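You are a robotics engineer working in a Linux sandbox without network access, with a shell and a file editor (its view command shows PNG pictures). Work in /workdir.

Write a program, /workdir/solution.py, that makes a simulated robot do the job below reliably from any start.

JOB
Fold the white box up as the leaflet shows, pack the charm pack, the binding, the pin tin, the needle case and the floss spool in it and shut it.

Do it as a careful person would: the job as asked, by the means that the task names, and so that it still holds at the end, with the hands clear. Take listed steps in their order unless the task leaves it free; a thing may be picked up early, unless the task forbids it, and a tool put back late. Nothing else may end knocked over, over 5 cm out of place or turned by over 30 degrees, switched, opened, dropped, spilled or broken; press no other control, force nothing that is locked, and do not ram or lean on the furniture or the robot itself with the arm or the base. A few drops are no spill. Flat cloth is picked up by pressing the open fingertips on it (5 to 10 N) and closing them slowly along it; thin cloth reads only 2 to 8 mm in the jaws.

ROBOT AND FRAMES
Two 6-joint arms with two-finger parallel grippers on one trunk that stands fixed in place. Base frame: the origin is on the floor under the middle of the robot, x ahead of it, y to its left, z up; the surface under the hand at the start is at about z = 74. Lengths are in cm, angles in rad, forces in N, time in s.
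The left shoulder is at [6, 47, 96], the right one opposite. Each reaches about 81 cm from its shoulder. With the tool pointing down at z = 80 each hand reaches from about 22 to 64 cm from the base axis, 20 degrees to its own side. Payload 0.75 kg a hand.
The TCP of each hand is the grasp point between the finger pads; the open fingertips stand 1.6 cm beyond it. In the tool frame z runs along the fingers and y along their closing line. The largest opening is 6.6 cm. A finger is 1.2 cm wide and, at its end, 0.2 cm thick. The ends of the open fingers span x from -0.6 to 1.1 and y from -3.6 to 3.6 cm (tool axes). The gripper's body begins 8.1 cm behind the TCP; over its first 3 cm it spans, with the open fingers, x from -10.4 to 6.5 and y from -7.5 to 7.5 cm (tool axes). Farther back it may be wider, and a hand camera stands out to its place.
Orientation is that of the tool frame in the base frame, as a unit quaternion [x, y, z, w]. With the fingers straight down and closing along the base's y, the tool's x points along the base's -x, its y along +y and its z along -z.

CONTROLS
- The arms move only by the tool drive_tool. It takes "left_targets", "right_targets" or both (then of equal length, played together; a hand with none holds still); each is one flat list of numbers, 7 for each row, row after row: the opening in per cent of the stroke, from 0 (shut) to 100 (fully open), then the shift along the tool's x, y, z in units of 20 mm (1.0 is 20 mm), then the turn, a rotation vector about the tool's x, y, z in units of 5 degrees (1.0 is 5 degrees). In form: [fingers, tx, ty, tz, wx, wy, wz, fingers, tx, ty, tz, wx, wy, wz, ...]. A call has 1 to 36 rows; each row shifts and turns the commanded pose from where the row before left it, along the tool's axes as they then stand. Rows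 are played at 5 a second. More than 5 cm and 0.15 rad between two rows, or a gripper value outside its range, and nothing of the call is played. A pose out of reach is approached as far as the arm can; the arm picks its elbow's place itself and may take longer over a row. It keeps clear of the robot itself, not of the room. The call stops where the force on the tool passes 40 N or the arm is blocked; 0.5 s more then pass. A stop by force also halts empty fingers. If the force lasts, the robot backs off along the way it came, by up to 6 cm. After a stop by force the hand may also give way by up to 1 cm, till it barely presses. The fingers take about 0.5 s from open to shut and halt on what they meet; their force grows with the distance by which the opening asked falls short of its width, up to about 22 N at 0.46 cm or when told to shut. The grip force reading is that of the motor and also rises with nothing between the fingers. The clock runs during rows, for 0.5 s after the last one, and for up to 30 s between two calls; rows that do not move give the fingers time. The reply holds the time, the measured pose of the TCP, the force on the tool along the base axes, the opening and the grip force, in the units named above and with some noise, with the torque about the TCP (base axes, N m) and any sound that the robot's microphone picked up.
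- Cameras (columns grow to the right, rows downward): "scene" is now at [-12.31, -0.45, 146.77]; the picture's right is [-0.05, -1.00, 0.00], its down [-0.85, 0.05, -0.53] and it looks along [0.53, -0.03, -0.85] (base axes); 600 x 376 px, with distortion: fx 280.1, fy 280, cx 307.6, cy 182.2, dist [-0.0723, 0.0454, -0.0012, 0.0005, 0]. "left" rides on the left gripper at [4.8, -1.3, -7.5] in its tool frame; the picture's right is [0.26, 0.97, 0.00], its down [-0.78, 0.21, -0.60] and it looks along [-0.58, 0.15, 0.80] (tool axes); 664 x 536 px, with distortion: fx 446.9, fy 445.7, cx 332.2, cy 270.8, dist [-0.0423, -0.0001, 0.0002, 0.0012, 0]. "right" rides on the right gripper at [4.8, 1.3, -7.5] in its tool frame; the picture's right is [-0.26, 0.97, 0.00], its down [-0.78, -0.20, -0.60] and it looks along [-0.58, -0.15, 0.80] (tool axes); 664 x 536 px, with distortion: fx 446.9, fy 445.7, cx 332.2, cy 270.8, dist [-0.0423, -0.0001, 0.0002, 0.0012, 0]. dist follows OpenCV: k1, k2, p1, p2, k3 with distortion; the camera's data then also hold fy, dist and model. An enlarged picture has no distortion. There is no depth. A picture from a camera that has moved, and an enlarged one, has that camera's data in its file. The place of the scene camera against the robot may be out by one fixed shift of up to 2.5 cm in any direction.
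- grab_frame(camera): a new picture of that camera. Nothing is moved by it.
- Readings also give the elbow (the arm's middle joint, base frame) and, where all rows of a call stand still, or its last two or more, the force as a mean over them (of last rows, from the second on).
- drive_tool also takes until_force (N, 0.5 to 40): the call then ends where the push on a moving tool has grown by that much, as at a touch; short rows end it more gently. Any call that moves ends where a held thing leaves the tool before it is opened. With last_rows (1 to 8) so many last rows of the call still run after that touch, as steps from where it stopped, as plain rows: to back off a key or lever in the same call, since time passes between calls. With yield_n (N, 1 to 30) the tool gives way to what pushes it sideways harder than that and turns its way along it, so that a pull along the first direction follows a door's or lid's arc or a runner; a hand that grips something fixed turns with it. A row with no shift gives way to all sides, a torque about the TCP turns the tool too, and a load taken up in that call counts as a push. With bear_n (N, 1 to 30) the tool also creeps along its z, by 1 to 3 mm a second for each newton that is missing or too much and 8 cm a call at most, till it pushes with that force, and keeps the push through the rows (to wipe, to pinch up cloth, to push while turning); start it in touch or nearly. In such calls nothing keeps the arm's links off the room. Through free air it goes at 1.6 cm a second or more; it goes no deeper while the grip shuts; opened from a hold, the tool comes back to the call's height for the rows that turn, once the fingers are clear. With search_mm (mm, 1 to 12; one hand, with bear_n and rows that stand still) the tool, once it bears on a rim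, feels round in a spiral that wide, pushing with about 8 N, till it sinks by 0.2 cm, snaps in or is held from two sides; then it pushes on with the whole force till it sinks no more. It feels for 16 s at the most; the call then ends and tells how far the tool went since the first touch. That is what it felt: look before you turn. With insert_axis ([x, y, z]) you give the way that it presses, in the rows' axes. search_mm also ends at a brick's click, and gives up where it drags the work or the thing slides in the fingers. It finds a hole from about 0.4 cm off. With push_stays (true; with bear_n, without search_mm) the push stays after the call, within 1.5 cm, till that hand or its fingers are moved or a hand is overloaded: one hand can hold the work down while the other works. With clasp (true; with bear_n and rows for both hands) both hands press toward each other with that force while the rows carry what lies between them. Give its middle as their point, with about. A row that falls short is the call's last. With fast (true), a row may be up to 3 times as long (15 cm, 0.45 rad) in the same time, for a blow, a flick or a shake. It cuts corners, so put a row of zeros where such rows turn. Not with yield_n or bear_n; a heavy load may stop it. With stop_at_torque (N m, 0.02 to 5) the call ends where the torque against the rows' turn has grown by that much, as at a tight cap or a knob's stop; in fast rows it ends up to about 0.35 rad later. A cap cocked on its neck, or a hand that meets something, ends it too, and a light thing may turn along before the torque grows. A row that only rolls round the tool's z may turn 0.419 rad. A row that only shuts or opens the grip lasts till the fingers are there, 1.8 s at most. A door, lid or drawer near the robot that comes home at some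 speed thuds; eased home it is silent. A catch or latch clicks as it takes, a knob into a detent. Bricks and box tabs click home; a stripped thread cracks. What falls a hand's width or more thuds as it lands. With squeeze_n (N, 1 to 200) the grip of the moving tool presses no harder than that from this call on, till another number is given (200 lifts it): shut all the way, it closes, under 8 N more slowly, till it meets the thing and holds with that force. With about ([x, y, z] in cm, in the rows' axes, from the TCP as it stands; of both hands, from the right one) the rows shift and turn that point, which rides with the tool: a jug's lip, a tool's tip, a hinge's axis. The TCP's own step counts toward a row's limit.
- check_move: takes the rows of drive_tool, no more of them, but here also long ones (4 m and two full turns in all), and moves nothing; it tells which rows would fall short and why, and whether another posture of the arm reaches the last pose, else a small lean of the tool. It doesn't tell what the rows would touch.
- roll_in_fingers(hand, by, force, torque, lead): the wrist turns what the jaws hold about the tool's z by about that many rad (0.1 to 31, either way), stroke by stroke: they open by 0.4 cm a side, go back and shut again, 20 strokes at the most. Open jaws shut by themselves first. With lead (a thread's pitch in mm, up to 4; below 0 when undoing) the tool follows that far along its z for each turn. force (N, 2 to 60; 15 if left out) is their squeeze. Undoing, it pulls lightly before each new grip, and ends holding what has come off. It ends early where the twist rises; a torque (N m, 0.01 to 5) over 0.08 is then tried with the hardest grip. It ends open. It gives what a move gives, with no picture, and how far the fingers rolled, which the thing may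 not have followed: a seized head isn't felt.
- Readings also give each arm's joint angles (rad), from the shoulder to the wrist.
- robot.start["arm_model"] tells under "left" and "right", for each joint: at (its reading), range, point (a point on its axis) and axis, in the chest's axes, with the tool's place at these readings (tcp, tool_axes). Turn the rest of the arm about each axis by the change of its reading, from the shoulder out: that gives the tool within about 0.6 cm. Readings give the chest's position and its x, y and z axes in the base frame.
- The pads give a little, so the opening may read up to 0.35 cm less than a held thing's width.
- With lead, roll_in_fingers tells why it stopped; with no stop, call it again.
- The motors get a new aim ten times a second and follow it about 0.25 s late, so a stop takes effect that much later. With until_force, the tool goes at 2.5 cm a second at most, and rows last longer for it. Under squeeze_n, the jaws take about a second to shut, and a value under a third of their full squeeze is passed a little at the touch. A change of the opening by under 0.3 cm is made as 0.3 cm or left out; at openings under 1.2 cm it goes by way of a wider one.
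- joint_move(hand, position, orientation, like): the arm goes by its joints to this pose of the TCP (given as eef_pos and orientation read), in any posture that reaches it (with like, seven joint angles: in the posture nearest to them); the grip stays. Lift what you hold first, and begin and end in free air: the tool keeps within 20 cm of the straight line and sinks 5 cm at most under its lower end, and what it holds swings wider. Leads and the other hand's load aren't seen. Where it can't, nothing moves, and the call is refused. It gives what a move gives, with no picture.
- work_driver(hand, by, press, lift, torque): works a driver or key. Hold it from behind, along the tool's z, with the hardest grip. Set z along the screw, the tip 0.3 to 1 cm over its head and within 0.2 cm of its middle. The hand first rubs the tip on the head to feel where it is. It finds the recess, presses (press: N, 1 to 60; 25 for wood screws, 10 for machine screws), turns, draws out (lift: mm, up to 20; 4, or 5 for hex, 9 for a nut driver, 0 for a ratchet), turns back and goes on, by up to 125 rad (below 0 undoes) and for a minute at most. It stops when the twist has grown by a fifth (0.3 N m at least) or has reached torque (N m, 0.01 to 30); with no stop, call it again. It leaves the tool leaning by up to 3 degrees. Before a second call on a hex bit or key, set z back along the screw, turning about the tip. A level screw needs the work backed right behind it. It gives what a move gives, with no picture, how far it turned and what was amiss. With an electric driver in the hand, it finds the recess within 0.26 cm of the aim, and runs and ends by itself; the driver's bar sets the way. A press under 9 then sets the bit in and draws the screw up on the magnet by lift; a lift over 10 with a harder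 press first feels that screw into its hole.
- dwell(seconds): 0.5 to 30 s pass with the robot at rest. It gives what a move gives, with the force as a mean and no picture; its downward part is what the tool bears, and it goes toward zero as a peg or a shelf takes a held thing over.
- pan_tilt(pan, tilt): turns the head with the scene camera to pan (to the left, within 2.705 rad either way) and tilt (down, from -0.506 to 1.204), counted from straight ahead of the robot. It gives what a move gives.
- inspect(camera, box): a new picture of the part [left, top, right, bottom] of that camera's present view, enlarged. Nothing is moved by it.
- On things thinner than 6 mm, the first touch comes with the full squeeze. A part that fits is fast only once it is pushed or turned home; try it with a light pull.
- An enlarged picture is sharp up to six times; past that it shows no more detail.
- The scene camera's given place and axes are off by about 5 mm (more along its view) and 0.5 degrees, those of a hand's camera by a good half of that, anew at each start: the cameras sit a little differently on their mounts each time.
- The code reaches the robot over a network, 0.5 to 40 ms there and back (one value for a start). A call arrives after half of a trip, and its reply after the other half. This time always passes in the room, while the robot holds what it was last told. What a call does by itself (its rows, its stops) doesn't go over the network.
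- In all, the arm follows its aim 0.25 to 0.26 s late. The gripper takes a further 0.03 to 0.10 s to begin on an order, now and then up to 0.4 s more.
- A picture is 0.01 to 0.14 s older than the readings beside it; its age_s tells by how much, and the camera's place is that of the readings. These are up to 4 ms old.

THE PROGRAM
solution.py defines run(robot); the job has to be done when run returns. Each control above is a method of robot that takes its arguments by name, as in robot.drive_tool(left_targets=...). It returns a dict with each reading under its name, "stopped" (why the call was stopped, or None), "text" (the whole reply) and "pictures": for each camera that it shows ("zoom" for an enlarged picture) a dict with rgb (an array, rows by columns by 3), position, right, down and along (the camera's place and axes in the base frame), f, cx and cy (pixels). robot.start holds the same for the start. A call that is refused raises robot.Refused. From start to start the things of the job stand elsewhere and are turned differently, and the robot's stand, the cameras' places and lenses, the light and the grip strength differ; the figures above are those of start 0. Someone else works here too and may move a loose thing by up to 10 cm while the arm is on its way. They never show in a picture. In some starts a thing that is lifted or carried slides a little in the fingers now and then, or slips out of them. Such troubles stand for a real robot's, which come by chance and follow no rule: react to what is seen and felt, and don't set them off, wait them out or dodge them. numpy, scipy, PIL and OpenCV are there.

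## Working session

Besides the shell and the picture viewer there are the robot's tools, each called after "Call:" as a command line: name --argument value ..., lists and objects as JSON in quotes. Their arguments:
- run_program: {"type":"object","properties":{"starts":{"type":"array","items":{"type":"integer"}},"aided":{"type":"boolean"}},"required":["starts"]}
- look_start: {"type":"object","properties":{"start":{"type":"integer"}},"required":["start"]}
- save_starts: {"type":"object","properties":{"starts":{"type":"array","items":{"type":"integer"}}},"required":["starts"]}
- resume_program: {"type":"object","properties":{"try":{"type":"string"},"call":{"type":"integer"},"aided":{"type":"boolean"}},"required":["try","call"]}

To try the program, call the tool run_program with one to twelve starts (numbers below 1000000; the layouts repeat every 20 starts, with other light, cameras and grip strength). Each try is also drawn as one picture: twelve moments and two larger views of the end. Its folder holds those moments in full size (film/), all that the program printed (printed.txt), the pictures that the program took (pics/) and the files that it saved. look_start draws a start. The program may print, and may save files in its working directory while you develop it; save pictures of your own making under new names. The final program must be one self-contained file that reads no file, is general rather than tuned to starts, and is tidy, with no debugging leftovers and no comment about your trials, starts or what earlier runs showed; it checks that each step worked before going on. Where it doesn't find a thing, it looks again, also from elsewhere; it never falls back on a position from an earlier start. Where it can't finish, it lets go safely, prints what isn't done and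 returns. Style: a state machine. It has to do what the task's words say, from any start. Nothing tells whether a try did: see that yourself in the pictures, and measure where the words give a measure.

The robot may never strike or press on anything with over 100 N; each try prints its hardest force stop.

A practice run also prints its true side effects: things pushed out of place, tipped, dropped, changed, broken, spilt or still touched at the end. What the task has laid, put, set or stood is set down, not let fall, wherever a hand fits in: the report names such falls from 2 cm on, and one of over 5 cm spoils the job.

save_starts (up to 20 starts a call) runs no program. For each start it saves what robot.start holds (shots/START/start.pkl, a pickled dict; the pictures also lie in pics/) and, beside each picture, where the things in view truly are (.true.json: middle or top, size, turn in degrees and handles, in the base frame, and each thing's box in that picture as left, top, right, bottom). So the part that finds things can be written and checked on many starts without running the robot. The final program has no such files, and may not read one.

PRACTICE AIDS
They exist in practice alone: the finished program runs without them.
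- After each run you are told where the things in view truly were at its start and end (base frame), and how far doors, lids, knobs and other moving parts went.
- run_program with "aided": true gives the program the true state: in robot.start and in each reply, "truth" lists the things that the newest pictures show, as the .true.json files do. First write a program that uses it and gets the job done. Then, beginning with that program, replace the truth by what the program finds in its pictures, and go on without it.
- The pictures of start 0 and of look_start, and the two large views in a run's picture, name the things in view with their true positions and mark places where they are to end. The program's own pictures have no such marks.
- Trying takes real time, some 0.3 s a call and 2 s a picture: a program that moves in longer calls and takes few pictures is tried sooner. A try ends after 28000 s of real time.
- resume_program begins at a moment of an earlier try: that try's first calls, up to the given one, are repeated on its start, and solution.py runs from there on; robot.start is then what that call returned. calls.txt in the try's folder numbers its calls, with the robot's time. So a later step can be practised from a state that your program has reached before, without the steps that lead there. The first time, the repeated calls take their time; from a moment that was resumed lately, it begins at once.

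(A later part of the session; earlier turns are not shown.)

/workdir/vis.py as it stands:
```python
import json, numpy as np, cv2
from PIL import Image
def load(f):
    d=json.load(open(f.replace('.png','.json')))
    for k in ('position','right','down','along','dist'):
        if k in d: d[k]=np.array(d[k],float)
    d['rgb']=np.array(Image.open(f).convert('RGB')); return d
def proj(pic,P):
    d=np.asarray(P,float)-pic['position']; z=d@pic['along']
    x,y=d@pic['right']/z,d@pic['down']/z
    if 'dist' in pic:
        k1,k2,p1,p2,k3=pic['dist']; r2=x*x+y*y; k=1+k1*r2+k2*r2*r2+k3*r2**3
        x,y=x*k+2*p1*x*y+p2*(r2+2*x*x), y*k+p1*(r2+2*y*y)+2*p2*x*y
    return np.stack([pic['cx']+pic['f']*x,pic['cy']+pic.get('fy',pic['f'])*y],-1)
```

```bash
cd /workdir && cat src/c_arm.py src/d_rig.py
```

```text
# ---------------------------------------------------------------- the arms

JOINTS = [0, 1, 3, 4, 5, 6]
STIFFNESS = vec(4300, 26500, 22700, 1000, 3700, 1040)  # of the joints, in N cm per rad
PLAY = np.radians([0.25, 0.55, 0.46, 0.2, 0.13, 0.32])  # by which friction keeps them behind their command
OPEN = 6.6
TIP = 1.6

# A pose to go to, the opening of the fingers, and the (force, point) pairs with which the hand is to push there.
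Aim = namedtuple('Aim', 'p R width pushes', defaults=(None, ()))


def grip_axes(closing, pointing):
    """Tool axes with the fingers closing along one direction and pointing about along the other."""
    y = unit(closing)
    z = unit(pointing - (pointing @ y) * y)
    return np.array([np.cross(y, z), y, z]).T


def upright(yaw, lean=0, toward=0):
    """Tool axes with the camera looking to the bearing 'yaw' and the fingers leaning to the bearing 'toward'."""
    return turn(vec(sind(toward), -cosd(toward), 0), lean) @ turn(UP, yaw) @ np.diag([-1, 1, -1])


class Arm:
    """Kinematics from the joints to the point between the fingertips."""

    def __init__(self, model, chest):
        self.home, points, axes, self.limits = (np.array(model[k], float)[JOINTS]
                                                for k in ('at', 'point', 'axis', 'range'))
        self.points, self.axes = points + chest, unit(axes)
        self.limits[5] = -9, 9
        self.tool = Rotation.from_matrix(np.transpose(model['tool_axes'])).as_matrix()
        self.tip = np.add(model['tcp'], chest) + TIP * self.tool[:, 2]

    def forward(self, q):
        """Place, axes and Jacobian of the tool."""
        R, t, points, axes = np.eye(3), np.zeros(3), [], []
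        for point, axis, angle in zip(self.points, self.axes, q - self.home):
            points.append(R @ point + t)
            axes.append(R @ axis)
            R = R @ spin(angle * axis)
            t = points[-1] - R @ point
        tip = R @ self.tip + t
        return tip, R @ self.tool, np.vstack([np.cross(axes, tip - points).T, np.transpose(axes)])

    def solve(self, p, R, q):
        """Joint angles near q for that pose, and by how much they miss it."""
        weight = np.repeat([1, 20], 3)
        for _ in range(60):
            p_now, R_now, jacobian = self.forward(q)
            miss = np.r_[p - p_now, rotvec(R @ R_now.T)] * weight
            if np.linalg.norm(miss) < 1e-3:
                break
            jacobian = jacobian * weight[:, None]
            change = np.linalg.solve(jacobian.T @ jacobian + 0.5 * np.eye(6), jacobian.T @ miss)
            q = np.clip(q + change / max(1, np.abs(change).max() / 0.3), *self.limits.T)
        return q, np.linalg.norm(miss)

    def shifted(self, p, R, q, change):
        """The pose p, R after the joints have changed from q by that much."""
        (p0, R0, _), (p1, R1, _) = self.forward(q), self.forward(q + change)
        return p + p1 - p0, R1 @ R0.T @ R


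class Hand:
    """Moves one hand in the box frame, allowing for the offsets, the give and the friction of its joints."""

    def __init__(self, rig, name):
        self.rig, self.name = rig, name
        self.arm = Arm(rig.last['arm_model'][name], np.array(rig.last['chest position']))
        self.offsets, self.mount, self.lag = np.zeros((3, 6))
        self.opening = min(self.width, OPEN)
        self.take_stock()

    def read(self, key):
        return np.array(self.rig.last[f'{self.name}_{key}'], float)

    @property
    def q(self):
        return self.read('joint angles')[JOINTS]

    @property
    def width(self):
        return float(self.read('gripper_width'))

    @property
    def force(self):
        return self.read('contact_force') @ self.rig.box.axes

    def pose_read(self):
        R = Rotation.from_quat(self.read('orientation')).as_matrix()
        return self.read('eef_pos') + TIP * R[:, 2], R

    def pose_in_base(self):
        return self.arm.shifted(*self.pose_read(), self.q, self.offsets)

    def pose(self):
        p, R = self.pose_in_base()
        return self.rig.box.inside(p), self.rig.box.axes.T @ R

    def fingertip(self, toward):
        """The tip of the finger that stands on that side."""
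        p, R = self.pose()
        return p + np.sign(R[:, 1] @ toward) * R[:, 1] * self.width / 2

    def take_stock(self):
        """Plans on from where the hand has got to."""
        self.command = self.arm.shifted(*self.pose_read(), self.q, PLAY * self.lag)
        self.goal = *self.pose_in_base(), np.zeros(6)
        self.joints = self.arm.solve(*self.goal[:2], self.q + self.offsets)[0]

    def in_base(self, aim):
        box = self.rig.box
        wrench = sum((np.r_[box.axes @ f, box.axes @ np.cross(at - aim.p, f)] for f, at in aim.pushes), np.zeros(6))
        return box.outside(aim.p), box.axes @ aim.R, wrench

    def between(self, start, end, step):
        """Poses and wrenches from one goal to the next, turning the way round that the wrist allows."""
        (p0, R0, f0), (p1, R1, f1) = start, end
        swing = np.cross(R0[:, 2], R1[:, 2])
        swing = unit(swing) * np.arctan2(np.linalg.norm(swing), R0[:, 2] @ R1[:, 2])
        twist = rotvec((spin(swing) @ R0).T @ R1)[2]

        def at(t):
            return p0 + (p1 - p0) * t, spin(swing * t) @ R0 @ spin(twist * t * UP), f0 + (f1 - f0) * t

        if abs(twist) > 0.3:
            q = self.joints
            for t in steps(0, 1, 0.17):
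                q = self.arm.solve(*at(t)[:2], q)[0]
            twist -= 2 * np.pi * np.sign(twist) * (abs(q[5]) > np.pi)
        rows = max(np.linalg.norm(p1 - p0) / step, np.hypot(np.linalg.norm(swing), twist) / 0.11, 1)
        return [at(t) for t in steps(0, 1, 1 / rows)]

    def rows(self, way, step):
        rows = []
        for aim in way:
            if aim.width is not None:
                self.opening = np.clip(aim.width, 0, OPEN)
            goal = self.in_base(aim)
            for p, R, wrench in self.between(self.goal, goal, step):
                q = self.arm.solve(p, R, self.joints)[0]
                self.lag, self.joints = np.clip(self.lag + np.degrees(q - self.joints) / 0.12, -1, 1), q
                give = self.arm.forward(q)[2].T @ wrench / STIFFNESS
                (p0, R0), (p, R) = self.command, self.arm.shifted(p, R, q, PLAY * self.lag + give - self.offsets)
                shift, swing = p - p0 - TIP * (R - R0)[:, 2], rotvec(R0.T @ R)
                n = int(max(np.linalg.norm(shift) / 4.9, np.linalg.norm(swing) / 0.148)) + 1
                rows += [(self.opening / OPEN * 100, *(shift @ R0 @ spin(swing * i / n) / (2 * n)),
                          *(np.degrees(swing) / (5 * n))) for i in range(n)]
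                self.command = p, R
            self.goal = goal
        return rows

    def go(self, *way, step=2.5, **options):
        """Follows the aims; tells whether it got through without a stop."""
        return self.rig.drive({self: way}, step, **options)

    def fly(self, *way, **options):
        """Like go, for a way that ends in free air."""
        through = self.go(*way, step=3.2, **options)
        self.take_stock()
        return through

    def settle(self, *way, **options):
        """Like fly, and corrects what is left of the way."""
        through = self.fly(*way, **options)
        for _ in range(2):
            p, R = self.pose()
            if through and np.abs(np.r_[way[-1].p - p, 10 * rotvec(way[-1].R @ R.T)]).max() > 0.25:
                through = self.fly(way[-1])
        return through

    def visit(self, x, y, height, R=None, width=None, **options):
        """Flies to a pose given in the base frame; upright as it is turned, if no axes are given."""
        if R is None:
            ahead = -self.pose_in_base()[1][:, 0]
            R = upright(np.degrees(np.arctan2(ahead[1], ahead[0])))
        box = self.rig.box
        return self.fly(Aim(box.inside(vec(x, y, TABLE + height)), box.axes.T @ R, width), **options)

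    def roll_room(self, way):
        """How far the wrist's roll stays from its limits along that way, in rad."""
        q, rolls = self.q, []
        for aim in way:
            q = self.arm.solve(*self.in_base(aim)[:2], q)[0]
            rolls.append(q[5])
        rolls = np.unwrap(rolls)
        return np.pi - np.abs(rolls - 2 * np.pi * np.round((rolls.max() + rolls.min()) / (4 * np.pi))).max()

    def best_way_round(self, plan):
        """+1 or -1: the way round of the hand for which plan(way round) leaves the wrist more room."""
        return max((1, -1), key=lambda flip: self.roll_room(plan(flip)))

    def camera(self, sight, errors=None):
        """Where the hand's camera truly was at that sight, given joint offsets and mount errors."""
        offsets, mount = (self.offsets, self.mount) if errors is None else errors.reshape(2, 6)
        q, (p, R), (eye, axes) = sight
        eye, axes = displaced(((eye - p) @ R, R.T @ axes), mount)
        p, R = self.arm.shifted(p, R, q, offsets)
        return p + R @ eye, R @ axes

    def look(self):
        """A view from the hand's camera, and the sight: the joint angles, tool pose and camera as read."""
        view = View(self.rig.call('grab_frame', camera=self.name)['pictures'][self.name])
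        sight = self.q, self.pose_read(), (view.eye, view.axes)
        view.eye, view.axes = self.camera(sight)
        return view, sight


# ---------------------------------------------------------------- the robot and what it knows

LOOKOUT = {'left': (36, 32, 30), 'right': (33, -26, 28)}  # where a hand is out of the scene camera's way

# Poses from which the hands' cameras see the table in front of the left arm, in as unlike postures as they work in.
SIGHTS = {
    'left': [(33, 25, 19, upright(0)), (35, 20, 10, upright(60)), (42, 11, 10, upright(90, 25, -90)),
             (33, 16, 10, upright(0, 25, 0)), (45, 30, 14, upright(-90, 25, 90)), (43, 42, 11, upright(-90, 15, 0)),
             (51, 26, 10, upright(-140))],
    'right': [(30, -2, 19, upright(60)), (35, 3, 11, upright(90, 10, 60)), (40, 14, 10, upright(90, 45, 70)),
              (30, 12, 10, upright(0, 40, 70)), (28, 2, 10, upright(40, 5, 70))]}


class Rig:
    """The robot with its hands and cameras, and the box as last seen."""

    def __init__(self, robot):
        self.robot, self.last = robot, robot.start
        self.box = Box((43, 21, 0))
        self.left, self.right = Hand(self, 'left'), Hand(self, 'right')
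        self.scene, self.scene_error = None, np.zeros(6)
        self.worked = set()
        self.clicks = 0

    def call(self, control, **arguments):
        reply = getattr(self.robot, control)(**arguments)
        if 'left_eef_pos' in reply:
            self.last = reply
        self.clicks += reply['text'].count('click')
        return reply

    def drive(self, ways, step=2.5, **options):
        """Moves the hands along their ways together; tells whether they got through without a stop."""
        rows = {hand: hand.rows(way, step) for hand, way in ways.items()}
        count = max(map(len, rows.values()))
        for own in rows.values():
            own += [(own[-1][0], 0, 0, 0, 0, 0, 0)] * (count - len(own))
        for i in range(0, count, 36):
            targets = {hand.name + '_targets': np.ravel(own[i:i + 36]).tolist() for hand, own in rows.items()}
            if self.call('drive_tool', **targets, **options)['stopped']:
                for hand in ways:
                    hand.lag = np.zeros(6)
                    hand.take_stock()
                return False
        return True

    def wait(self, seconds):
        self.call('dwell', seconds=seconds)

    def park(self, hand):
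        hand.visit(*LOOKOUT[hand.name])

    def find_blank(self, pan):
        """Turns the head to the table and searches it for the flat blank; tells whether it was found."""
        self.call('pan_tilt', pan=pan, tilt=0.97)
        self.scene = View(self.call('grab_frame', camera='scene')['pictures']['scene'])
        view = self.zoom(self.box.rim(), 13)
        self.box = fit_box(search_place(self.box, view, 13, 40, 1.2), view, {})
        return self.align_scene()

    def align_scene(self):
        """Takes the scene camera's error from a view of the flat blank; tells whether the blank showed well."""
        view = self.zoom(self.box.rim(), 5)
        align_camera(self.box, view)
        fit_camera(self.box, view, (1, 0.01), (3, 2))
        if agreement(self.box, view)[0] < 0.7:
            return False
        self.scene_error = np.r_[view.eye - self.scene.eye, rotvec(view.axes @ self.scene.axes.T)]
        return True

    def zoom(self, points, margin):
        """An enlarged view of the scene camera that shows these points."""
        around = (points[:, None] + margin * np.array([U, -U, V, -V])).reshape(-1, 3)
        pixels = self.scene.project(around, displaced((self.scene.eye, self.scene.axes), self.scene_error))
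        low, high, size = pixels.min(0), pixels.max(0), self.scene.size
        half = size / 2 * np.clip(((high - low) / size).max(), 1 / 6, 1)
        middle = np.clip((low + high) / 2, half, size - half)
        reply = self.call('inspect', camera='scene', box=np.r_[middle - half, middle + half].astype(int).tolist())
        view = View(reply['pictures']['zoom'])
        view.eye, view.axes = displaced((view.eye, view.axes), self.scene_error)
        return view

    def look(self, windows=()):
        """Measures the box anew; 'windows' holds the limits of the angles of the creases that were worked on."""
        windows = dict(windows)
        self.worked |= set(windows)
        box = Box(self.box.place, {**self.box.angle, **{c: np.mean(w) for c, w in windows.items()}})
        doubt = {c: 8 if c in windows else 2 for c in sorted(self.worked)}
        for reach, swing, step in ((3, 9, 0.5), (13, 40, 1.2)):
            view = self.zoom(np.r_[box.rim(), self.box.rim()], reach + 0.5)
            seen = search_place(box, view, reach, swing, step)
            if step > 1:
                seen = fit_box(seen, view, dict.fromkeys(windows, 30))
                view = self.zoom(seen.rim(), 3.5)
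            seen = track(seen, view, windows, doubt)
            if agreement(seen, view)[0] > 0.55:
                self.box = seen
                return
        raise Trouble('the box is not to be seen')

    def calibrate(self):
        """Finds the errors of the joints and cameras from sights of the flat blank; tells whether that worked."""
        before, sights = self.box.place, []
        for hand in (self.left, self.right):
            for pose in SIGHTS[hand.name]:
                hand.visit(*pose)
                view, sight = hand.look()
                align_camera(self.box, view)
                share, count = agreement(self.box, view)
                if share > 0.6 and count > 50:
                    index, shift, points, normals = edges_of(self.box, view)
                    pixels, good = view.nearest(view.project(points), normals, 2)
                    sights.append((hand, sight, view, *(a[good] for a in (index, shift, pixels, normals))))
            self.park(hand)
        self.look()
        if np.abs((self.box.place - before) / [1, 1, 3]).max() > 0.5 or any(
                sum(sight[0] is hand for sight in sights) < 3 for hand in (self.left, self.right)):
            return False
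        spread = np.r_[2, 2, 3, 2 * ([0.04] * 6 + [0.25] * 3 + [0.005] * 3)]

        def misses(x):
            rim, errors = Box(before + x[:3]).rim(), {self.left: x[3:15], self.right: x[15:]}
            return np.concatenate([x / spread] + [
                ((view.project(rim[index] + shift, hand.camera(sight, errors[hand])) - pixels) * normals).sum(1) / 10
                for hand, sight, view, index, shift, pixels, normals in sights])

        x = least_squares(misses, np.zeros(len(spread)), x_scale=spread, loss='soft_l1', max_nfev=15).x
        self.box = Box(before + x[:3])
        for hand, errors in ((self.left, x[3:15]), (self.right, x[15:])):
            hand.offsets, hand.mount = errors.reshape(2, 6)
            hand.take_stock()
        return self.align_scene()
```

```bash
cd /workdir && cat src/e_fold.py
```

```text
# ---------------------------------------------------------------- working the card

def press_on(hand, p, R, force, width):
    """Sets the fingertips on the card at p and presses it to the table."""
    hand.fly(Aim(p + 7.5 * UP, R, width), squeeze_n=200)
    hand.settle(Aim(p + 1.2 * UP, R))
    hand.go(Aim(p + 0.1 * UP, R), Aim(p + 0.1 * UP, R, None, [(-5 * UP, p)]), step=0.5)
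    p, trim = hand.pose()[0], 0
    for _ in range(3):
        hand.go(Aim(p, R, None, [(-(force + trim) * UP, p)]))
        short = force + 2 - hand.force[2]
        if abs(short) < 3:
            break
        trim += 0.8 * short
    return p, force + trim


def lift_off(hand, height=7.5):
    p, R = hand.pose()
    hand.fly(Aim(p, R), Aim(p + 0.8 * UP, R), Aim(p * [1, 1, 0] + height * UP, R))


def slide(hand, place):
    """Pins the floor with both fingertips and slides the box, as it is turned, to that place."""
    box, R = hand.rig.box, upright(-90)
    p, force = press_on(hand, vec(0, 0, 0), R, 10, OPEN)
    way = box.inside(Box(place).origin)
    hand.go(*[Aim(p + way * t, R, None, [(force * (0.3 * unit(way) - UP), p + way * t)]) for t in steps(0, 1, 0.1)])
    lift_off(hand)
    hand.rig.box = Box((*place[:2], box.place[2]), box.angle)


def take_hold(hand, p, R, width, back=7):
    """Comes in along the fingers and shuts them at p."""
    hand.fly(Aim(p - back * R[:, 2], R, width), squeeze_n=200)
    hand.settle(Aim(p, R))
    hand.go(Aim(p, R, width / 2), *[Aim(p, R, 0)] * 3)


def let_go(hand, width, back=7):
    p, R = hand.pose()
    hand.fly(Aim(p, R, width / 2), Aim(p, R, width), Aim(p, R), Aim(p - back * R[:, 2], R))


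def carry(hand, side, place):
    """Takes the box by a side wall that stands and moves it over the table to that place."""
    box, out = hand.rig.box, PANELS[side].out
    take_hold(hand, out * (9.15 + 2.5 * cosd(box.angle[side])) + vec(0, -2, 2.2), upright(-90), 3.5)
    p, R = hand.pose()
    way, yaw = box.inside(Box(place).outside(p)) - p, place[2] - box.place[2]
    hand.go(*[Aim(p + way * t, turn(UP, yaw * t) @ R) for t in steps(0, 1, 0.1)])
    let_go(hand, 3.5)
    hand.rig.box = Box(place, box.angle)


def hold_front(hand):
    """Takes the locked front wall and bears down on it."""
    R = upright(0, 10, 0)
    take_hold(hand, vec(-3, -9.3, 2.5), R, 3.5)
    p = hand.pose()[0]
    hand.go(Aim(p, R, 0, [(-10 * UP, p)]))


class Stroke:
    """Bends a flap up with one hand: one fingertip pins the card inside the crease, the other one takes the
    flap's edge, and the hand rolls about the first. A stroke from past the upright goes on to press the flap over."""
    PIN, BITE = 17, 21

    def __init__(self, hand, crease, along):
        panel = PANELS[crease]
        self.hand, self.out, self.rest = hand, panel.out, hand.rig.box.angle[crease]
        self.hinge = panel.hinge * [1, 1, 0] + along
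        self.span = (panel.corners @ panel.out[:2]).max() - panel.hinge @ panel.out
        self.flat = self.rest < 12
        self.lean, self.trim, self.tip, self.inside = -3 if self.flat else -1.5, 0, self.hinge, 0
        self.flip = hand.best_way_round(lambda flip: [
            Aim(self.hinge, grip_axes(flip * self.across(lean), self.across(lean - 90))) for lean in (-5, 20, 45)])

    def across(self, lean):
        return self.out * cosd(lean) + UP * sind(lean)

    def aim(self, lean, width, opening=None, press=0, share=0, pull=0, height=0):
        """The pose with the inner fingertip in its place. 'share' of the pressure is for the outer one."""
        tip, across = self.tip + height * UP, self.across(lean)
        pushes = [(-(press + self.trim) * UP - pull * self.out, tip + share * width * self.out)] if press else ()
        return Aim(tip + across * width / 2, grip_axes(self.flip * across, self.across(lean - 90)),
                   width if opening is None else opening, pushes)

    def adjust(self, press, gain):
        short = press + 2 - self.hand.force[2]
        self.trim = np.clip(self.trim + gain * short, -5, 8 if self.flat else 5)
        return abs(short)

    def set_down(self):
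        """Stands the inner fingertip on the card and shuts the outer one against the flap's edge."""
        hand, reach = self.hand, self.span * cosd(self.rest)
        room = self.span * cosd(self.rest - 8 * (30 < self.rest < 58))
        inside = 1.1 if self.flat else min(self.span - (self.rest < 55) * 1.5, 5.9 - room)
        self.tip, width = self.hinge - inside * self.out, min(OPEN, inside + room + 0.7)
        press, share = (self.BITE, 0.4) if self.flat else (self.PIN, 0)
        hand.fly(self.aim(0, width, height=7.5), squeeze_n=8 if self.rest < 30 else 10 if self.rest < 45 else 14)
        hand.settle(self.aim(0, width, height=1.2))
        hand.go(self.aim(0, width, height=-0.1), self.aim(0, width, press=10, height=-0.1), step=0.5)
        self.tip = hand.fingertip(-self.out)
        self.inside = (self.hinge - self.tip) @ self.out
        nipped = self.inside + reach - 0.1
        tight = self.span - 0.9 if self.flat else min(nipped - 0.5, self.inside + self.span * cosd(52))
        hand.go(*[self.aim(self.lean, w, width, press, share) for w in (width, width)],
                *[self.aim(self.lean, w, tight, press, share) for w in (width - 0.3, nipped, nipped, nipped)])
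        for _ in range(3):
            if self.adjust(press, 0.9) < 3:
                break
            hand.go(self.aim(self.lean, hand.width, tight, press, share))
        if not self.flat and self.rest < 45:
            self.rest = max(self.rest, np.degrees(np.arccos(min((hand.width + 0.2 - self.inside) / self.span, 1))))

    def roll_edge(self, top):
        hand, width = self.hand, self.hand.width
        if self.flat:
            bite, self.trim = self.BITE + self.trim, 0
            hand.go(*[self.aim(self.lean, width, self.span - 0.9, bite, 0.4, pull) for pull in (3.5, 7)],
                    *[self.aim(lean, width - 0.2, self.span - 0.9, np.interp(lean, [10, 24, top], [bite, self.BITE, 14]),
                               pull=np.interp(lean, [20, top], [7, 3])) for lean in steps(self.lean, top, 3)], squeeze_n=16)
        else:
            hand.go(*[self.aim(lean, width - 0.5 * lean / 45, width - 0.9, self.PIN, pull=1)
                      for lean in steps(self.lean, top, 6.2)])
        self.lean = top

    def squeeze(self, lean, least, force):
        """Rolls on to that lean while the fingers close; tells whether they did close."""
        hand, width = self.hand, self.hand.width
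        goal = min(width, max(least, width - 0.7))
        hand.go(*[self.aim(self.lean + (lean - self.lean) * t, width + (goal - width) * t, goal - 0.25, self.PIN, pull=1)
                  for t in steps(0, 1, 0.34)], squeeze_n=force)
        self.lean = lean
        return hand.width < width - 0.2

    def roll_face(self, last):
        top = 42 if self.rest < 55 else 38
        normal = vec(sind(min(last, 138)), -cosd(min(last, 138)))
        on_face = (HALF_CARD - normal @ [-self.inside, HALF_CARD]) / (normal @ [cosd(top), sind(top)]) - 0.3
        least = max(0.9, on_face, self.inside * cosd(top) + self.span * cosd(last - top) + HALF_CARD)
        for lean in steps(0, top, 14):
            self.adjust(self.PIN + 3 * lean / top, 0.5)
            self.squeeze(lean, least, 10 if self.rest < 45 and lean < 35 else 14)
        for _ in range(6):
            if self.hand.width < least + 0.25 or not self.squeeze(top, least, 14):
                break

    def press_over(self, last):
        """Stands the hand up on the outer fingertip and presses the flap's back down to the angle 'last'."""
        hand, top = self.hand, self.lean
        width = max(hand.width, 2.4)
        start = self.tip + hand.width * self.across(top)
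        radius = np.hypot(self.inside - hand.width * cosd(top), hand.width * sind(top))
        first = 180 - np.degrees(np.arcsin(hand.width * sind(top) / radius))

        def aim(angle, lean, press):
            outer = start + radius * (self.across(angle) - self.across(first))
            pose = self.aim(lean, width)
            return pose._replace(p=outer - self.across(lean) * width / 2, pushes=[(-press * (UP + 0.05 * self.out), outer)])

        def bent():
            height = (hand.fingertip(self.out) - self.tip)[2]
            return 180 - np.degrees(np.arcsin(np.clip((height - 0.1) / radius, 0, 1)))

        if first > 115:
            angle = first + 3
            hand.go(*[aim(first + 3 * t, top + (10 - top) * t, self.PIN + 5 * t) for t in steps(0, 1, 0.2)], squeeze_n=200)
            for _ in range(9):
                if hand.force[2] < 30 and bent() < last:
                    angle += min(4, last - bent())
                elif hand.force[2] > 33 or bent() > last + 2:
                    angle -= 2
                if not hand.go(*[aim(angle, 10, 20)] * 7):
                    break
            hand.rig.note(f'bent {bent():.0f} first {first:.0f} radius {radius:.1f}')
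            hand.go(*[aim(a, 10, 15) for a in steps(bent(), first, 6)],
                    *[aim(first - 6 * t, 10 + (top - 10) * t, 12) for t in steps(0, 1, 0.2)])
            self.tip = np.r_[hand.fingertip(-self.out)[:2], self.tip[2]]

    def let_go(self):
        hand, width, self.trim = self.hand, self.hand.width, 0
        lean = max(self.lean - 6, min(self.lean, 20))
        hand.go(*[self.aim(self.lean + (lean - self.lean) * t, width + (OPEN - width) * t, press=10)
                  for t in steps(0, 1, 0.5 / max(OPEN - width, 0.5))], squeeze_n=200)
        hand.go(self.aim(3, OPEN, press=9), self.aim(3, OPEN))
        lift_off(hand)

    def run(self, last):
        self.set_down()
        if self.rest < 30:
            self.roll_edge(42)
        else:
            self.roll_face(last)
            if self.rest >= 55 and last > 135:
                self.press_over(last)
            elif self.rest >= 45:
                self.hand.rig.wait(10)
        self.let_go()


def fold_ear(hand, ear, last):
    """Takes an ear by its faces and swings it round to the angle 'last'."""
    box, side, end = hand.rig.box, PANELS[PANELS[ear].parent], PANELS[ear].out
    wall = min(box.angle[PANELS[ear].parent], 86)
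    upward, outward = side.out * cosd(wall) + UP * sind(wall), side.out * sind(wall) - UP * cosd(wall)
    near_side = side.out[0] < 0

    def aim(angle, height):
        along = end * cosd(angle) - outward * sind(angle)
        p = side.hinge + 9.3 * end + height * upward + 4.6 * along
        away = (p - box.inside(hand.arm.points[0])) * [1, 1, 0]
        lean = np.arcsin(np.clip((np.linalg.norm(away) - 52) / 21.6, 0, 0.7))
        R = grip_axes(np.cross(along, upward), np.tan(lean) * unit(away) - UP + 0.4 * near_side * along)
        return Aim(p, R @ turn(UP, 180) if (R[:, 0] @ along > 0) == near_side else R)

    first = aim(box.angle[ear], 3)
    hand.fly(Aim(vec(first.p[0], 0, 16), first.R, 3.6))
    take_hold(hand, first.p, first.R, 3.6, back=5.5)
    height = 3 + (hand.pose()[0] - first.p)[2]
    hand.go(*[aim(angle, height) for angle in steps(box.angle[ear], last, 5)])
    hand.rig.wait(6)
    hand.go(*[aim(angle, height) for angle in steps(last, 88, 5.5)])
    let_go(hand, 3, back=5.5)
    hand.fly(Aim(vec(first.p[0], 2, 16), hand.pose()[1]))


def ray(angle):
    """The direction in the V-UP plane at that angle from V."""
    return vec(0, cosd(angle), sind(angle))


def by_finger(tip, side, lean, width=OPEN, flip=1):
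    """The pose that has the finger on the V side (+1) or on the other (-1) at 'tip'; leaning is toward -V."""
    return Aim(tip - side * ray(lean) * width / 2, grip_axes(flip * ray(lean), ray(lean - 90)), width)


def on_inner_wall(front, roll, distance, off=HALF_CARD):
    """A point on the inner wall's outer face, given the front wall's angle and that of the two top creases."""
    return (PANELS['front'].hinge + 4.79 * ray(180 - front) + 0.67 * ray(180 - front - roll / 2)
            + distance * ray(180 - front - roll) + off * ray(270 - front - roll))


def raise_front_flap(hand):
    """Slips a finger under the lifted edge of the inner wall and brings the front wall up."""
    angle = hand.rig.box.angle
    edge = on_inner_wall(angle['front'], angle['top'] + angle['inner'], 4.48) * [1, 1, 0]
    hand.fly(by_finger(edge + vec(0, -1.2, 7), -1, 30), squeeze_n=200)
    hand.settle(by_finger(edge + vec(0, -1.2, 0.8), -1, 30))
    hand.go(*[by_finger(edge + vec(0, v, z), -1, 30) for v, z in ((-1.2, 0.05), (0.3, 0.05), (0.5, 0.4))], step=0.5)
    hand.go(*[by_finger(on_inner_wall(front, roll, 3.6), -1, max(30, front / 2.1)) for front, roll in (
        (3, 20), (8, 28), (15, 34), (25, 38), (35, 42), (45, 45), (55, 52), (65, 60), (72, 68), (78, 75))])
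    hand.rig.wait(6)
    tip = hand.fingertip(-V)
    hand.fly(*[by_finger(tip + vec(0, v, z), -1, 30) for v, z in ((-2, 1), (-6, 2), (-14, 4))])


def roll_inner_wall(hand):
    """Rolls the inner wall over the ears with one finger, the other backing the front wall, squeezes the two
    walls together and rocks them till the tabs click into their slots."""
    rig, across, distance = hand.rig, -4.9 * U, 4.1
    front0, roll0 = rig.box.angle['front'], rig.box.angle['top'] + rig.box.angle['inner']

    def aim(front, roll, width=OPEN, off=0, load=1):
        tip = across + on_inner_wall(front, roll, distance, HALF_CARD + off)
        tip = tip - 0.25 * np.clip((170 - front - roll) / 60, 0, 1) * V
        lean = np.interp(roll, [90, 165], [28, 0])
        pushes = [(load * 1.8 * (7.5 + 0.175 * roll) / distance * ray(90 - front - roll), tip)]
        if roll >= 90:
            width = min(OPEN, (tip[1] + 9.83 + np.interp(roll, [90, 120], [2, 0])) / cosd(lean))
            pushes.append((np.interp(roll, [90, 120, 150, 180], [4, 10, 15, 18]) * V,
                           across + on_inner_wall(front, 0, -0.7)))
        return by_finger(tip, 1, lean, width)._replace(width=width - np.interp(roll, [100, 180], [0, 0.4]), pushes=pushes)

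    first = aim(front0, roll0, 3, 1.5, 0)
    hand.fly(first._replace(p=first.p + vec(0, -3, 3)), squeeze_n=200)
    hand.settle(first)
    hand.go(*[aim(front0 + (65 - front0) * t, roll0 + max(50 - roll0, 0) * t, 3 + 3.6 * t, load=t)
              for t in steps(-0.14, 1, 0.15)])
    for low, high in ((50, 75), (75, 100), (100, 120), (120, 135), (135, 150), (150, 165), (165, 180)):
        hand.go(*[aim(np.interp(roll, [50, 90, 120, 140], [65, 75, 86, 90]), roll) for roll in steps(low, high, 5)])
    clicks = rig.clicks
    hand.go(*[aim(90, 180)._replace(width=0)] * 30)
    p, R = hand.pose()
    for lean in (0, -2, -4, -6, -8, -10, -12):
        if rig.clicks == clicks:
            hand.go(*[Aim(p, turn(U, lean) @ R)] * 8)
    hand.go(*[Aim(p, R)] * 2)
    let_go(hand, 3, back=8)
    return rig.clicks > clicks
```

```bash
cd /workdir && cat src/f_lid.py src/h_job.py; cat solution.py; cat show.py
```

```text
# ---------------------------------------------------------------- working the lid

LID = 18.14  # from the lid's hinge to the ridge, where the tuck begins


def on_lid(slope, distance, off=HALF_CARD, back=None):
    """A point outside the lid when that points at the angle 'slope' and the back wall at the angle 'back'."""
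    if back is None:
        back = np.interp(slope, [0, 20, 45, 114], [0, 13, 27, 90])
    return PANELS['back'].hinge + 4.8 * ray(back) + distance * ray(slope) + off * ray(slope - 90)


def on_tuck(slope, tuck, distance, off=HALF_CARD, back=None):
    return on_lid(slope, LID, 0, back) + distance * ray(slope + tuck) + off * ray(slope + tuck - 90)


def astride(rear, front, flip):
    """The pose that has one fingertip at each of these points."""
    lean = np.degrees(np.arctan2(*(rear - front)[:0:-1]))
    return by_finger(rear, 1, lean, np.linalg.norm(rear - front), flip)


def lift_lid(hand):
    """Takes the tuck by its faces and bends the lid up so far that it stays off the table."""
    angle = hand.rig.box.angle
    first, tuck = angle['back'] + angle['lid'], angle['tuck']

    def aim(slope, flip):
        return by_finger(on_tuck(slope, tuck, 2, 0), 1, slope + tuck - 90, 0, flip)

    flip = hand.best_way_round(lambda flip: [aim(slope, flip) for slope in (0, 25, 50)])
    take_hold(hand, *aim(first, flip)[:2], 3.5)
    hand.go(*[aim(slope, flip) for slope in steps(first, 55, 4)])
    hand.rig.wait(3)
    hand.go(*[aim(slope, flip) for slope in steps(55, 22, 4)])
    let_go(hand, 4, back=6)


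def swing_lid(hand, holder):
    """Hooks a finger under the lid's end and swings the lid over the tray and back, which sets its two creases.
    'holder' lets go of the front wall on the way."""
    angle = hand.rig.box.angle
    first, tuck = angle['back'] + angle['lid'], angle['tuck']

    def hooked(slope, flip, gap=0, width=OPEN):
        tip = on_lid(slope, LID, HALF_CARD + gap) - np.interp(slope, [60, 100], [2.5, 1.9]) * ray(max(slope, 55))
        return by_finger(tip, 1, -35, width, flip)

    def caged(slope, flip, back=90):
        return astride(on_lid(slope, LID - 1.9, back=back), on_tuck(slope, tuck, 2.3, back=back), flip)

    flip = hand.best_way_round(lambda flip: [hooked(20, flip), hooked(70, flip), caged(115, flip), caged(165, flip)])
    start = hooked(max(first - 4, 12), flip, 0.5)
    hand.fly(start._replace(p=start.p - 7 * start.R[:, 2] + 2 * V), start._replace(p=start.p + 2 * V), squeeze_n=200)
    hand.settle(start)
    hand.go(*[hooked(slope, flip) for slope in steps(first, 120, 4)])
    hand.go(*[hooked(120, flip, 0, width) for width in steps(OPEN, caged(122, flip).width, 0.5)], caged(122, flip),
            squeeze_n=5)
    let_go(holder, 2.5, back=3.5)
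    holder.fly(Aim(holder.pose()[0] + vec(0, -10, 2), holder.pose()[1]))
    hand.rig.park(holder)
    hand.go(*[caged(slope, flip) for slope in steps(122, 165, 3)], squeeze_n=200)
    hand.rig.wait(15)
    hand.go(*[caged(slope, flip, slope / 2 + 5) for slope in steps(165, 110, 4)])
    p, R = hand.pose()
    hand.fly(Aim(p + vec(0, 2, 2), R), Aim(p + vec(0, 6, 8), R, OPEN))


def shut_lid(left, right, bend):
    """The left hand lays the lid over and then backs the box; the right one takes the ridge between its
    fingertips, bends the tuck to the angle 'bend', leads it in behind the front wall and presses the lid home."""
    rig, angle = left.rig, left.rig.box.angle
    back, first, tuck = angle['back'], angle['back'] + angle['lid'], angle['tuck']
    behind, held = upright(90, 45, -90), 163
    flip = right.best_way_round(lambda flip: [by_finger(vec(0, -9, 6), 1, lean, 0, flip) for lean in (10, 40)])

    def on_top(slope, gap=0):
        p = on_lid(slope, 4.5, 0.35 + gap, np.interp(slope, [first, 150, 165], [back, 85, 88]))
        return Aim(p, behind, OPEN, [(np.interp(slope, [first, 165], [0, 4]) * ray(slope + 90), p)])

    def fingertips(slope, bent):
        return on_lid(slope, LID - 2.3, back=89), on_tuck(slope, bent, 2.6, back=89)

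    stop = by_finger(vec(0, -10.1, 3), 1, 42, 0, flip)
    right.fly(stop._replace(p=stop.p + vec(0, -3, 6)), squeeze_n=200)
    right.settle(stop)
    start = on_top(first, 1.2)
    left.fly(start._replace(p=start.p + vec(0, 12, 20)), start._replace(p=start.p + vec(0, 6, 2)), squeeze_n=200)
    left.settle(start)
    left.go(*[on_top(slope) for slope in steps(first, 160, 3)])
    rig.note('over')
    above = astride(*fingertips(held, tuck), flip)
    right.fly(stop._replace(p=stop.p + vec(0, -4, 2)), Aim(above.p + vec(0, -8, 5), above.R, above.width),
              Aim(above.p + vec(0, 1, 5), above.R))
    right.settle(above)
    rig.note('caged')
    backstop = vec(0, 10.3, 3.7)
    left.fly(Aim(left.pose()[0] + vec(0, 1, 1.5), behind), Aim(vec(0, 12.5, 7.5), behind), Aim(backstop + 1.5 * V, behind))
    left.settle(Aim(backstop, behind))
    rig.note('backed')
    shift = (left.pose()[0] - backstop) * V
    right.go(*[astride(*(fingertips(held, bent) + shift), flip) for bent in steps(tuck, bend - 8, 6)])
    for _ in range(4):
        short = (left.pose()[0] - backstop + fingertips(held, bend)[1] - right.fingertip(-V))[1]
        rig.note(f'short {short:.2f} tips {right.fingertip(V).round(1)} {right.fingertip(-V).round(1)}')
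        if short < 0.15:
            break
        shift = shift + (0.7 * short - 0.3) * V
        right.go(astride(*(fingertips(held, bend) + shift), flip))
    right.go(*[astride(*(fingertips(slope, bend) + shift), flip) for slope in steps(held, 169.5, 1)])
    rig.note(f'lowered {right.fingertip(V).round(1)} {right.fingertip(-V).round(1)}')
    rear, front = fingertips(169.5, bend) + shift
    for rear_z, front_v, front_z in ((7.0, 0, 5.6), (6.4, -0.5, 5.7), (6.2, -3, 5.7), (5.0, -3.3, 4.4)):
        way = np.linspace([rear, front], [(*rear[:2], rear_z), (0, shift[1] - 8.5 + front_v, front_z)], 5)[1:]
        right.go(*[astride(*tips, flip) for tips in way])
        rear, front = way[-1]
        rig.note(f'{right.fingertip(V).round(1)} {right.fingertip(-V).round(1)}')
    right.go(*[astride(rear, front, flip)._replace(pushes=[(-6 * UP, rear)])] * 3)
    rig.note(f'pressed {right.fingertip(V).round(1)}')
    rig.wait(15)
    left.fly(Aim(backstop + 3 * V, behind), Aim(vec(0, 15, 12), behind))
    lift_off(right, 12)


# ---------------------------------------------------------------- the job

class Job:
    """The state machine. Each state does one thing, checks it, and returns the state that comes next."""

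    def __init__(self, robot):
        self.rig = Rig(robot)
        self.left, self.right = self.rig.left, self.rig.right
        self.tries = {}
        self.overbend = {}
        self.folded = set()

    @property
    def angle(self):
        return self.rig.box.angle

    def attempt(self, what, most):
        """Counts a try at something and gives up when there have been too many."""
        self.tries[what] = self.tries.get(what, 0) + 1
        if self.tries[what] > most:
            raise Trouble(f'could not {what}')
        return self.tries[what]

    def inspect_box(self, windows=()):
        self.rig.park(self.left)
        self.rig.look(windows)

    def bring(self, place, slack):
        """Moves the box to a place where the hands reach what comes next, unless it lies near enough."""
        walls = [side for side in ('right side', 'left side') if self.angle[side] > 75]
        for _ in range(4):
            if np.abs((self.rig.box.place - place) * [1, 1, bool(walls) / 3]).max() < slack:
                return
            if walls:
                carry(self.left, walls[0], place)
            else:
                slide(self.left, place)
            self.inspect_box()
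        raise Trouble('could not move the box')

    def stands(self, crease, wanted):
        """Whether that crease has been seen to stay at the wanted angle."""
        if self.angle[crease] >= wanted:
            self.folded.add(crease)
        return crease in self.folded

    def find_blank(self):
        pan = 0.1 + 0.1 * self.attempt('find the blank', 4)
        for hand in (self.right, self.left):
            self.rig.park(hand)
        return self.fold_sides if self.rig.find_blank(pan) and self.rig.calibrate() else self.find_blank

    def crease(self, name, along, wanted, last):
        """Gives a flap one more stroke."""
        self.attempt(f'fold the {name}', 12)
        before = self.angle[name]
        if before > wanted - 12:
            self.overbend[name] = self.overbend.get(name, 0) + 4
        Stroke(self.left, name, along).run(last + self.overbend.get(name, 0))
        windows = {name: (max(before - 6, 0), before + 45 if before < 28 else 112)}
        if 'side' in name and before > 30:
            windows.update({name.replace('side', ear): (-55, 5) for ear in ('front ear', 'back ear')})
        self.inspect_box(windows)

    def fold_sides(self):
        for name, place, slack in (('left side', (44.5, 21, -3), 4), ('right side', (39.5, 21.5, -3), 3)):
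            if not self.stands(name, 86):
                self.bring(place, slack)
                self.crease(name, 0 * V, 86, 151)
                return self.fold_sides
        return self.fold_front_ears

    def fold_ear(self, ear, wanted):
        last = 148 + 6 * (self.attempt(f'fold the {ear}', 4) - 1)
        fold_ear(self.left, ear, last)
        self.rig.park(self.left)

    def fold_front_ears(self):
        for ear, u in (('left front ear', 6), ('right front ear', -6)):
            if not self.stands(ear, 76):
                self.bring((36, 20.5, -3), 1.0)
                press_on(self.right, vec(u, -13.6, 0), upright(90, 30, 90), 14, 0)
                self.fold_ear(ear, 76)
                lift_off(self.right)
                self.rig.park(self.right)
                self.rig.look({ear: (self.angle[ear] - 5, 105)})
                return self.fold_front_ears
        return self.raise_front

    def raise_front(self):
        if self.angle['front'] > 30:
            return self.lock_front
        self.bring((36, 20.5, -3), 1.0)
        if self.angle['top'] + self.angle['inner'] < 9:
            self.attempt('lift the edge of the inner wall', 6)
            Stroke(self.left, 'inner', 0 * U).run(0)
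            self.inspect_box({'inner': (0, 40)})
        else:
            self.attempt('raise the front wall', 4)
            press_on(self.left, vec(0, 6, 0), upright(90, 15, -90), 12, OPEN)
            raise_front_flap(self.right)
            self.rig.park(self.right)
            lift_off(self.left)
            self.inspect_box({'front': (0, 70), 'inner': (5, 50)})
        return self.raise_front

    def lock_front(self):
        self.attempt('lock the front wall', 4)
        self.bring((33.7, 12, -4), 1.0)
        press_on(self.left, vec(0, 6, 0), upright(90, 15, -90), 16, OPEN)
        locked = roll_inner_wall(self.right)
        self.rig.park(self.right)
        lift_off(self.left)
        if locked:
            self.angle.update(front=90, top=80, inner=100)
            self.inspect_box()
            return self.fold_back_ears
        self.angle.update(top=50)
        self.inspect_box({'front': (40, 92), 'inner': (10, 125)})
        return self.lock_front

    def fold_back_ears(self):
        for ear in ('left back ear', 'right back ear'):
            if not self.stands(ear, 76):
                self.bring((35, 13, -15), 1.5)
                hold_front(self.right)
                self.fold_ear(ear, 76)
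                let_go(self.right, 3.5)
                self.rig.park(self.right)
                self.rig.look({ear: (self.angle[ear] - 5, 105)})
                return self.fold_back_ears
        return self.fold_lid_flaps

    def fold_lid_flaps(self):
        for name, along, place, wanted, last in (('tuck', 0 * U, (36, 13.5, -15), 55, 110),
                                                 ('left wing', 23.5 * V, (37, 13.5, -15), 82, 146),
                                                 ('right wing', 22.5 * V, (36.5, 13.5, 6), 82, 146)):
            if not self.stands(name, wanted):
                self.bring(place, 2.3)
                self.crease(name, along, wanted, last)
                return self.fold_lid_flaps
        return self.raise_back

    def raise_back(self):
        self.attempt('raise the back wall', 5)
        slope = self.angle['back'] + self.angle['lid']
        if slope < 12:
            self.bring((34, 12.5, -8), 1.2)
        hold_front(self.right)
        if slope < 12:
            lift_lid(self.left)
            self.inspect_box({'lid': (0, 15), 'back': (0, 25)})
        if self.angle['back'] + self.angle['lid'] < 12:
            let_go(self.right, 3.5)
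            self.rig.park(self.right)
            return self.raise_back
        swing_lid(self.left, self.right)
        self.inspect_box({'lid': (35, 70), 'back': (38, 65)})
        return self.shut

    def shut(self):
        shut_lid(self.left, self.right, 98)
        self.rig.park(self.right)
        self.rig.park(self.left)
        self.rig.wait(20)
        self.rig.zoom(self.rig.box.rim(), 3)

    def run(self):
        state = self.find_blank
        while state:
            state = state()
import sys; sys.path.insert(0,'/workdir')
import dev, pickle
from job import *
def script(job):
    job.find_blank(); rig=job.rig; R=job.right; out=[]
    def keep(v,tag): out.append((tag,v.rgb,v.eye,v.axes,v.focal,v.centre,v.distortion))
    keep(rig.zoom(np.array([[24,-32,74],[62,-32,74],[24,22,74],[62,22,74.]]),1),'wide')
    for n in ('charm pack','binding','pin tin','needle case','floss spool'):
        c=np.array(dev.D.T[n]['centre'])
        keep(rig.zoom(c[None],5),'zoom '+n)
        A=upright(-90,22,90); p=c-9*A[:,2]
        R.visit(p[0],p[1],p[2]-TABLE,A); keep(R.look()[0],'hand '+n)
        rig.park(R)
    pickle.dump((out,dev.D.T),open('items.pkl','wb'))
def run(robot): dev.run(robot,script=script)
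"""python3 show.py RUN [from to] : digest or a range of calls"""
import sys,re,glob
for d in sorted(glob.glob(f'/workdir/runs/{sys.argv[1]}*')):
    L=open(d+'/log.txt').read().split('\n'); print('#####',d[14:])
    if len(sys.argv)>2:
        n=0
        for l in L:
            m=re.match(r'\[(\d+)\]',l); n=int(m.group(1)) if m else n
            if int(sys.argv[2])<=n<=int(sys.argv[3]) and not re.search(r'(inspect_box|look):\d+',l): print(re.sub(r'\s+',' ',re.sub(r':\d+','',l)).replace('[ ','[').replace(' ]',']')[:170])
        continue
    out=""; e0=(0,0,0); state=None; ang={}; peak={}; n=0
    for l in L:
        m=re.match(r'== (\w+) @(\d+)',l)
        if m:
            if m.group(1)!=state: state=m.group(1); out+=f'\n{state}:'
            out+=f' @{m.group(2)}'; peak={}
        elif l.startswith('['):
            n=int(re.match(r'\[(\d+)',l).group(1))
            for k,v in re.findall(r'(\w+)=(-?\d+) ',l.split('|')[-1]+' '): peak[k]=max(peak.get(k,-99),int(v))
            if 'STOP' in l: x=re.search(r'at (\d+) N',l); out+=f" !{n}{'F' if 'force' in l else 'H' if 'held' in l else '?'}"
            if 'heard' in l: out+=' '+re.search(r'heard: ([^|]*)',l).group(1).strip()
            if 'carry' in l or 'slide' in l: out+=' mv'
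        elif 'LOOK' in l:
            e=[float(x) for x in re.search(r'err=\[(.*?)\]',l).group(1).split()]
            A={k:(int(v),int(x)) for k,v,x in re.findall(r'(\w+)=(-?\d+)\(([-+]\d+)\)',l)}
            for k,(v,x) in A.items():
                if abs(v-x-ang.get(k,(0,0))[0]+ang.get(k,(0,0))[1])>2 or abs(x-ang.get(k,(0,0))[1])>3: out+=f" {k}{v-x}({x:+d})"+(f"^{peak[k]}" if peak.get(k,0)>v-x+8 else '')
            ang=A
            if max(abs(e[0]-e0[0]),abs(e[1]-e0[1]),abs(e[2]-e0[2])/4)>0.25: out+=f" E{e[0]:.1f},{e[1]:.1f},{e[2]:.1f}"; e0=e
        elif 'IK miss' in l: out+=f' IK{n+1}'
        elif l.startswith('   #'): out+=' ['+l[5:]+']'
        elif l.startswith(('job.','== END')) or 'Error' in l: out+='\n'+l
    print(out.strip())
```

```bash
cd /workdir && cat devvis.py | head -40; cat > t_it.py <<'EOF'
import pickle,glob,cv2,numpy as np
rows=[]
for f in sorted(glob.glob('runs/077_*/items.pkl')):
    out,T=pickle.load(open(f,'rb'))
    print(f,[(t[0],t[1].shape) for t in out][:3])
    rows.append(cv2.resize(out[0][1],(600,376)))
print({k:v for k,v in T.items() if not k.startswith('white box ')})
im=np.vstack([np.hstack(rows[:2]),np.hstack(rows[2:4]),np.hstack(rows[4:6])])
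cv2.imwrite('v/wide.png',im[...,::-1])
EOF
python3 t_it.py
```

```text
import json, numpy as np, cv2
from PIL import Image
from vis import load
import job as J
def draw(box,view,scale=1):
    im=cv2.resize(view.rgb,None,fx=scale,fy=scale,interpolation=cv2.INTER_CUBIC) if scale!=1 else view.rgb.copy()
    idx,sh,P,N=J.edges_of(box,view); px=view.project(P); f,ok=view.nearest(px,N,2); s=view.shows(px)
    for p,o,v in zip(px,ok,s):
        if np.abs(p).max()<3000: cv2.circle(im,tuple(int(round((x+0.5)*scale-0.5)) for x in p),1,(0,255,0) if o else (255,0,0) if v else (0,0,255),-1)
    return im
def grid(ims,out,cols=2,scale=1):
    h=max(i.shape[0] for i in ims); w=max(i.shape[1] for i in ims); W=np.zeros((h*((len(ims)+cols-1)//cols),w*cols,3),np.uint8)
    for k,i in enumerate(ims): W[k//cols*h:k//cols*h+i.shape[0],k%cols*w:k%cols*w+i.shape[1]]=i
    if scale!=1: W=cv2.resize(W,None,fx=scale,fy=scale,interpolation=cv2.INTER_AREA)
    Image.fromarray(W).save(out)
runs/077_start14/items.pkl [('wide', (377, 600, 3)), ('zoom charm pack', (377, 600, 3)), ('hand charm pack', (536, 664, 3))]
runs/077_start2/items.pkl [('wide', (377, 600, 3)), ('zoom charm pack', (377, 600, 3)), ('hand charm pack', (536, 664, 3))]
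runs/077_start35/items.pkl [('wide', (377, 600, 3)), ('zoom charm pack', (377, 600, 3)), ('hand charm pack', (536, 664, 3))]
runs/077_start50/items.pkl [('wide', (377, 600, 3)), ('zoom charm pack', (377, 600, 3)), ('hand charm pack', (536, 664, 3))]
runs/077_start6/items.pkl [('wide', (377, 600, 3)), ('zoom charm pack', (377, 600, 3)), ('hand charm pack', (536, 664, 3))]
runs/077_start77/items.pkl [('wide', (377, 600, 3)), ('zoom charm pack', (377, 600, 3)), ('hand charm pack', (536, 664, 3))]
{'white box': {'name': 'white box', 'centre': [44.8, 18.5, 74.1], 'size': [18.3, 19.3, 0.3], 'yaw': 5.0, 'tilt': 0, 'foot_top_z': [74.0, 74.3]}, 'charm pack': {'name': 'charm pack', 'centre': [50.8, -8.2, 75.7], 'size': [5.5, 5.5, 1.8], 'yaw': -84.0, 'tilt': 0, 'foot_top_z': [74.8, 76.6]}, 'binding': {'name': 'binding', 'centre': [46.1, -15.9, 75.9], 'size': [5.0, 5.0, 2.2], 'yaw': -88.0, 'tilt': 0, 'foot_top_z': [74.8, 77.0]}, 'pin tin': {'name': 'pin tin', 'centre': [40.8, -8.0, 75.7], 'size': [4.9, 4.9, 1.9], 'yaw': -88.0, 'tilt': 0, 'foot_top_z': [74.8, 76.7]}, 'needle case': {'name': 'needle case', 'centre': [31.9, -9.8, 75.6], 'size': [5.6, 2.8, 1.7], 'yaw': -94.0, 'tilt': 0, 'foot_top_z': [74.8, 76.5]}, 'floss spool': {'name': 'floss spool', 'centre': [36.6, -16.7, 76.0], 'size': [3.2, 3.0, 2.4], 'yaw': -88.0, 'tilt': 0, 'foot_top_z': [74.8, 77.2]}, 'kit box parts board': {'name': 'kit box parts board', 'centre': [41.9, -12.0, 74.4], 'size': [16.0, 28.0, 0.8], 'yaw': -88.0, 'tilt': 0, 'foot_top_z': [74.0, 74.8]}, 'leaflet': {'name': 'leaflet', 'centre': [71.1, 24.7, 87.3], 'size': [42.0, 19.3, 26.5], 'yaw': -91.0, 'tilt': 0, 'foot_top_z': [74.0, 100.5]}, 'doll quilt': {'name': 'doll quilt', 'centre': [64.1, -33.2, 75.9], 'corners': [[56.9, -37.6, 74.7], [72.4, -44.7, 74.1],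 [77.8, -31.8, 74.1], [57.2, -25.3, 74.7]], 'top_z': 81.0, 'own_corners': [[61.7, -37.5, 74.1], [55.2, -32.1, 74.1], [77.2, -33.3, 74.1], [72.4, -44.7, 74.1]], 'lies_open': 0.26}}
```

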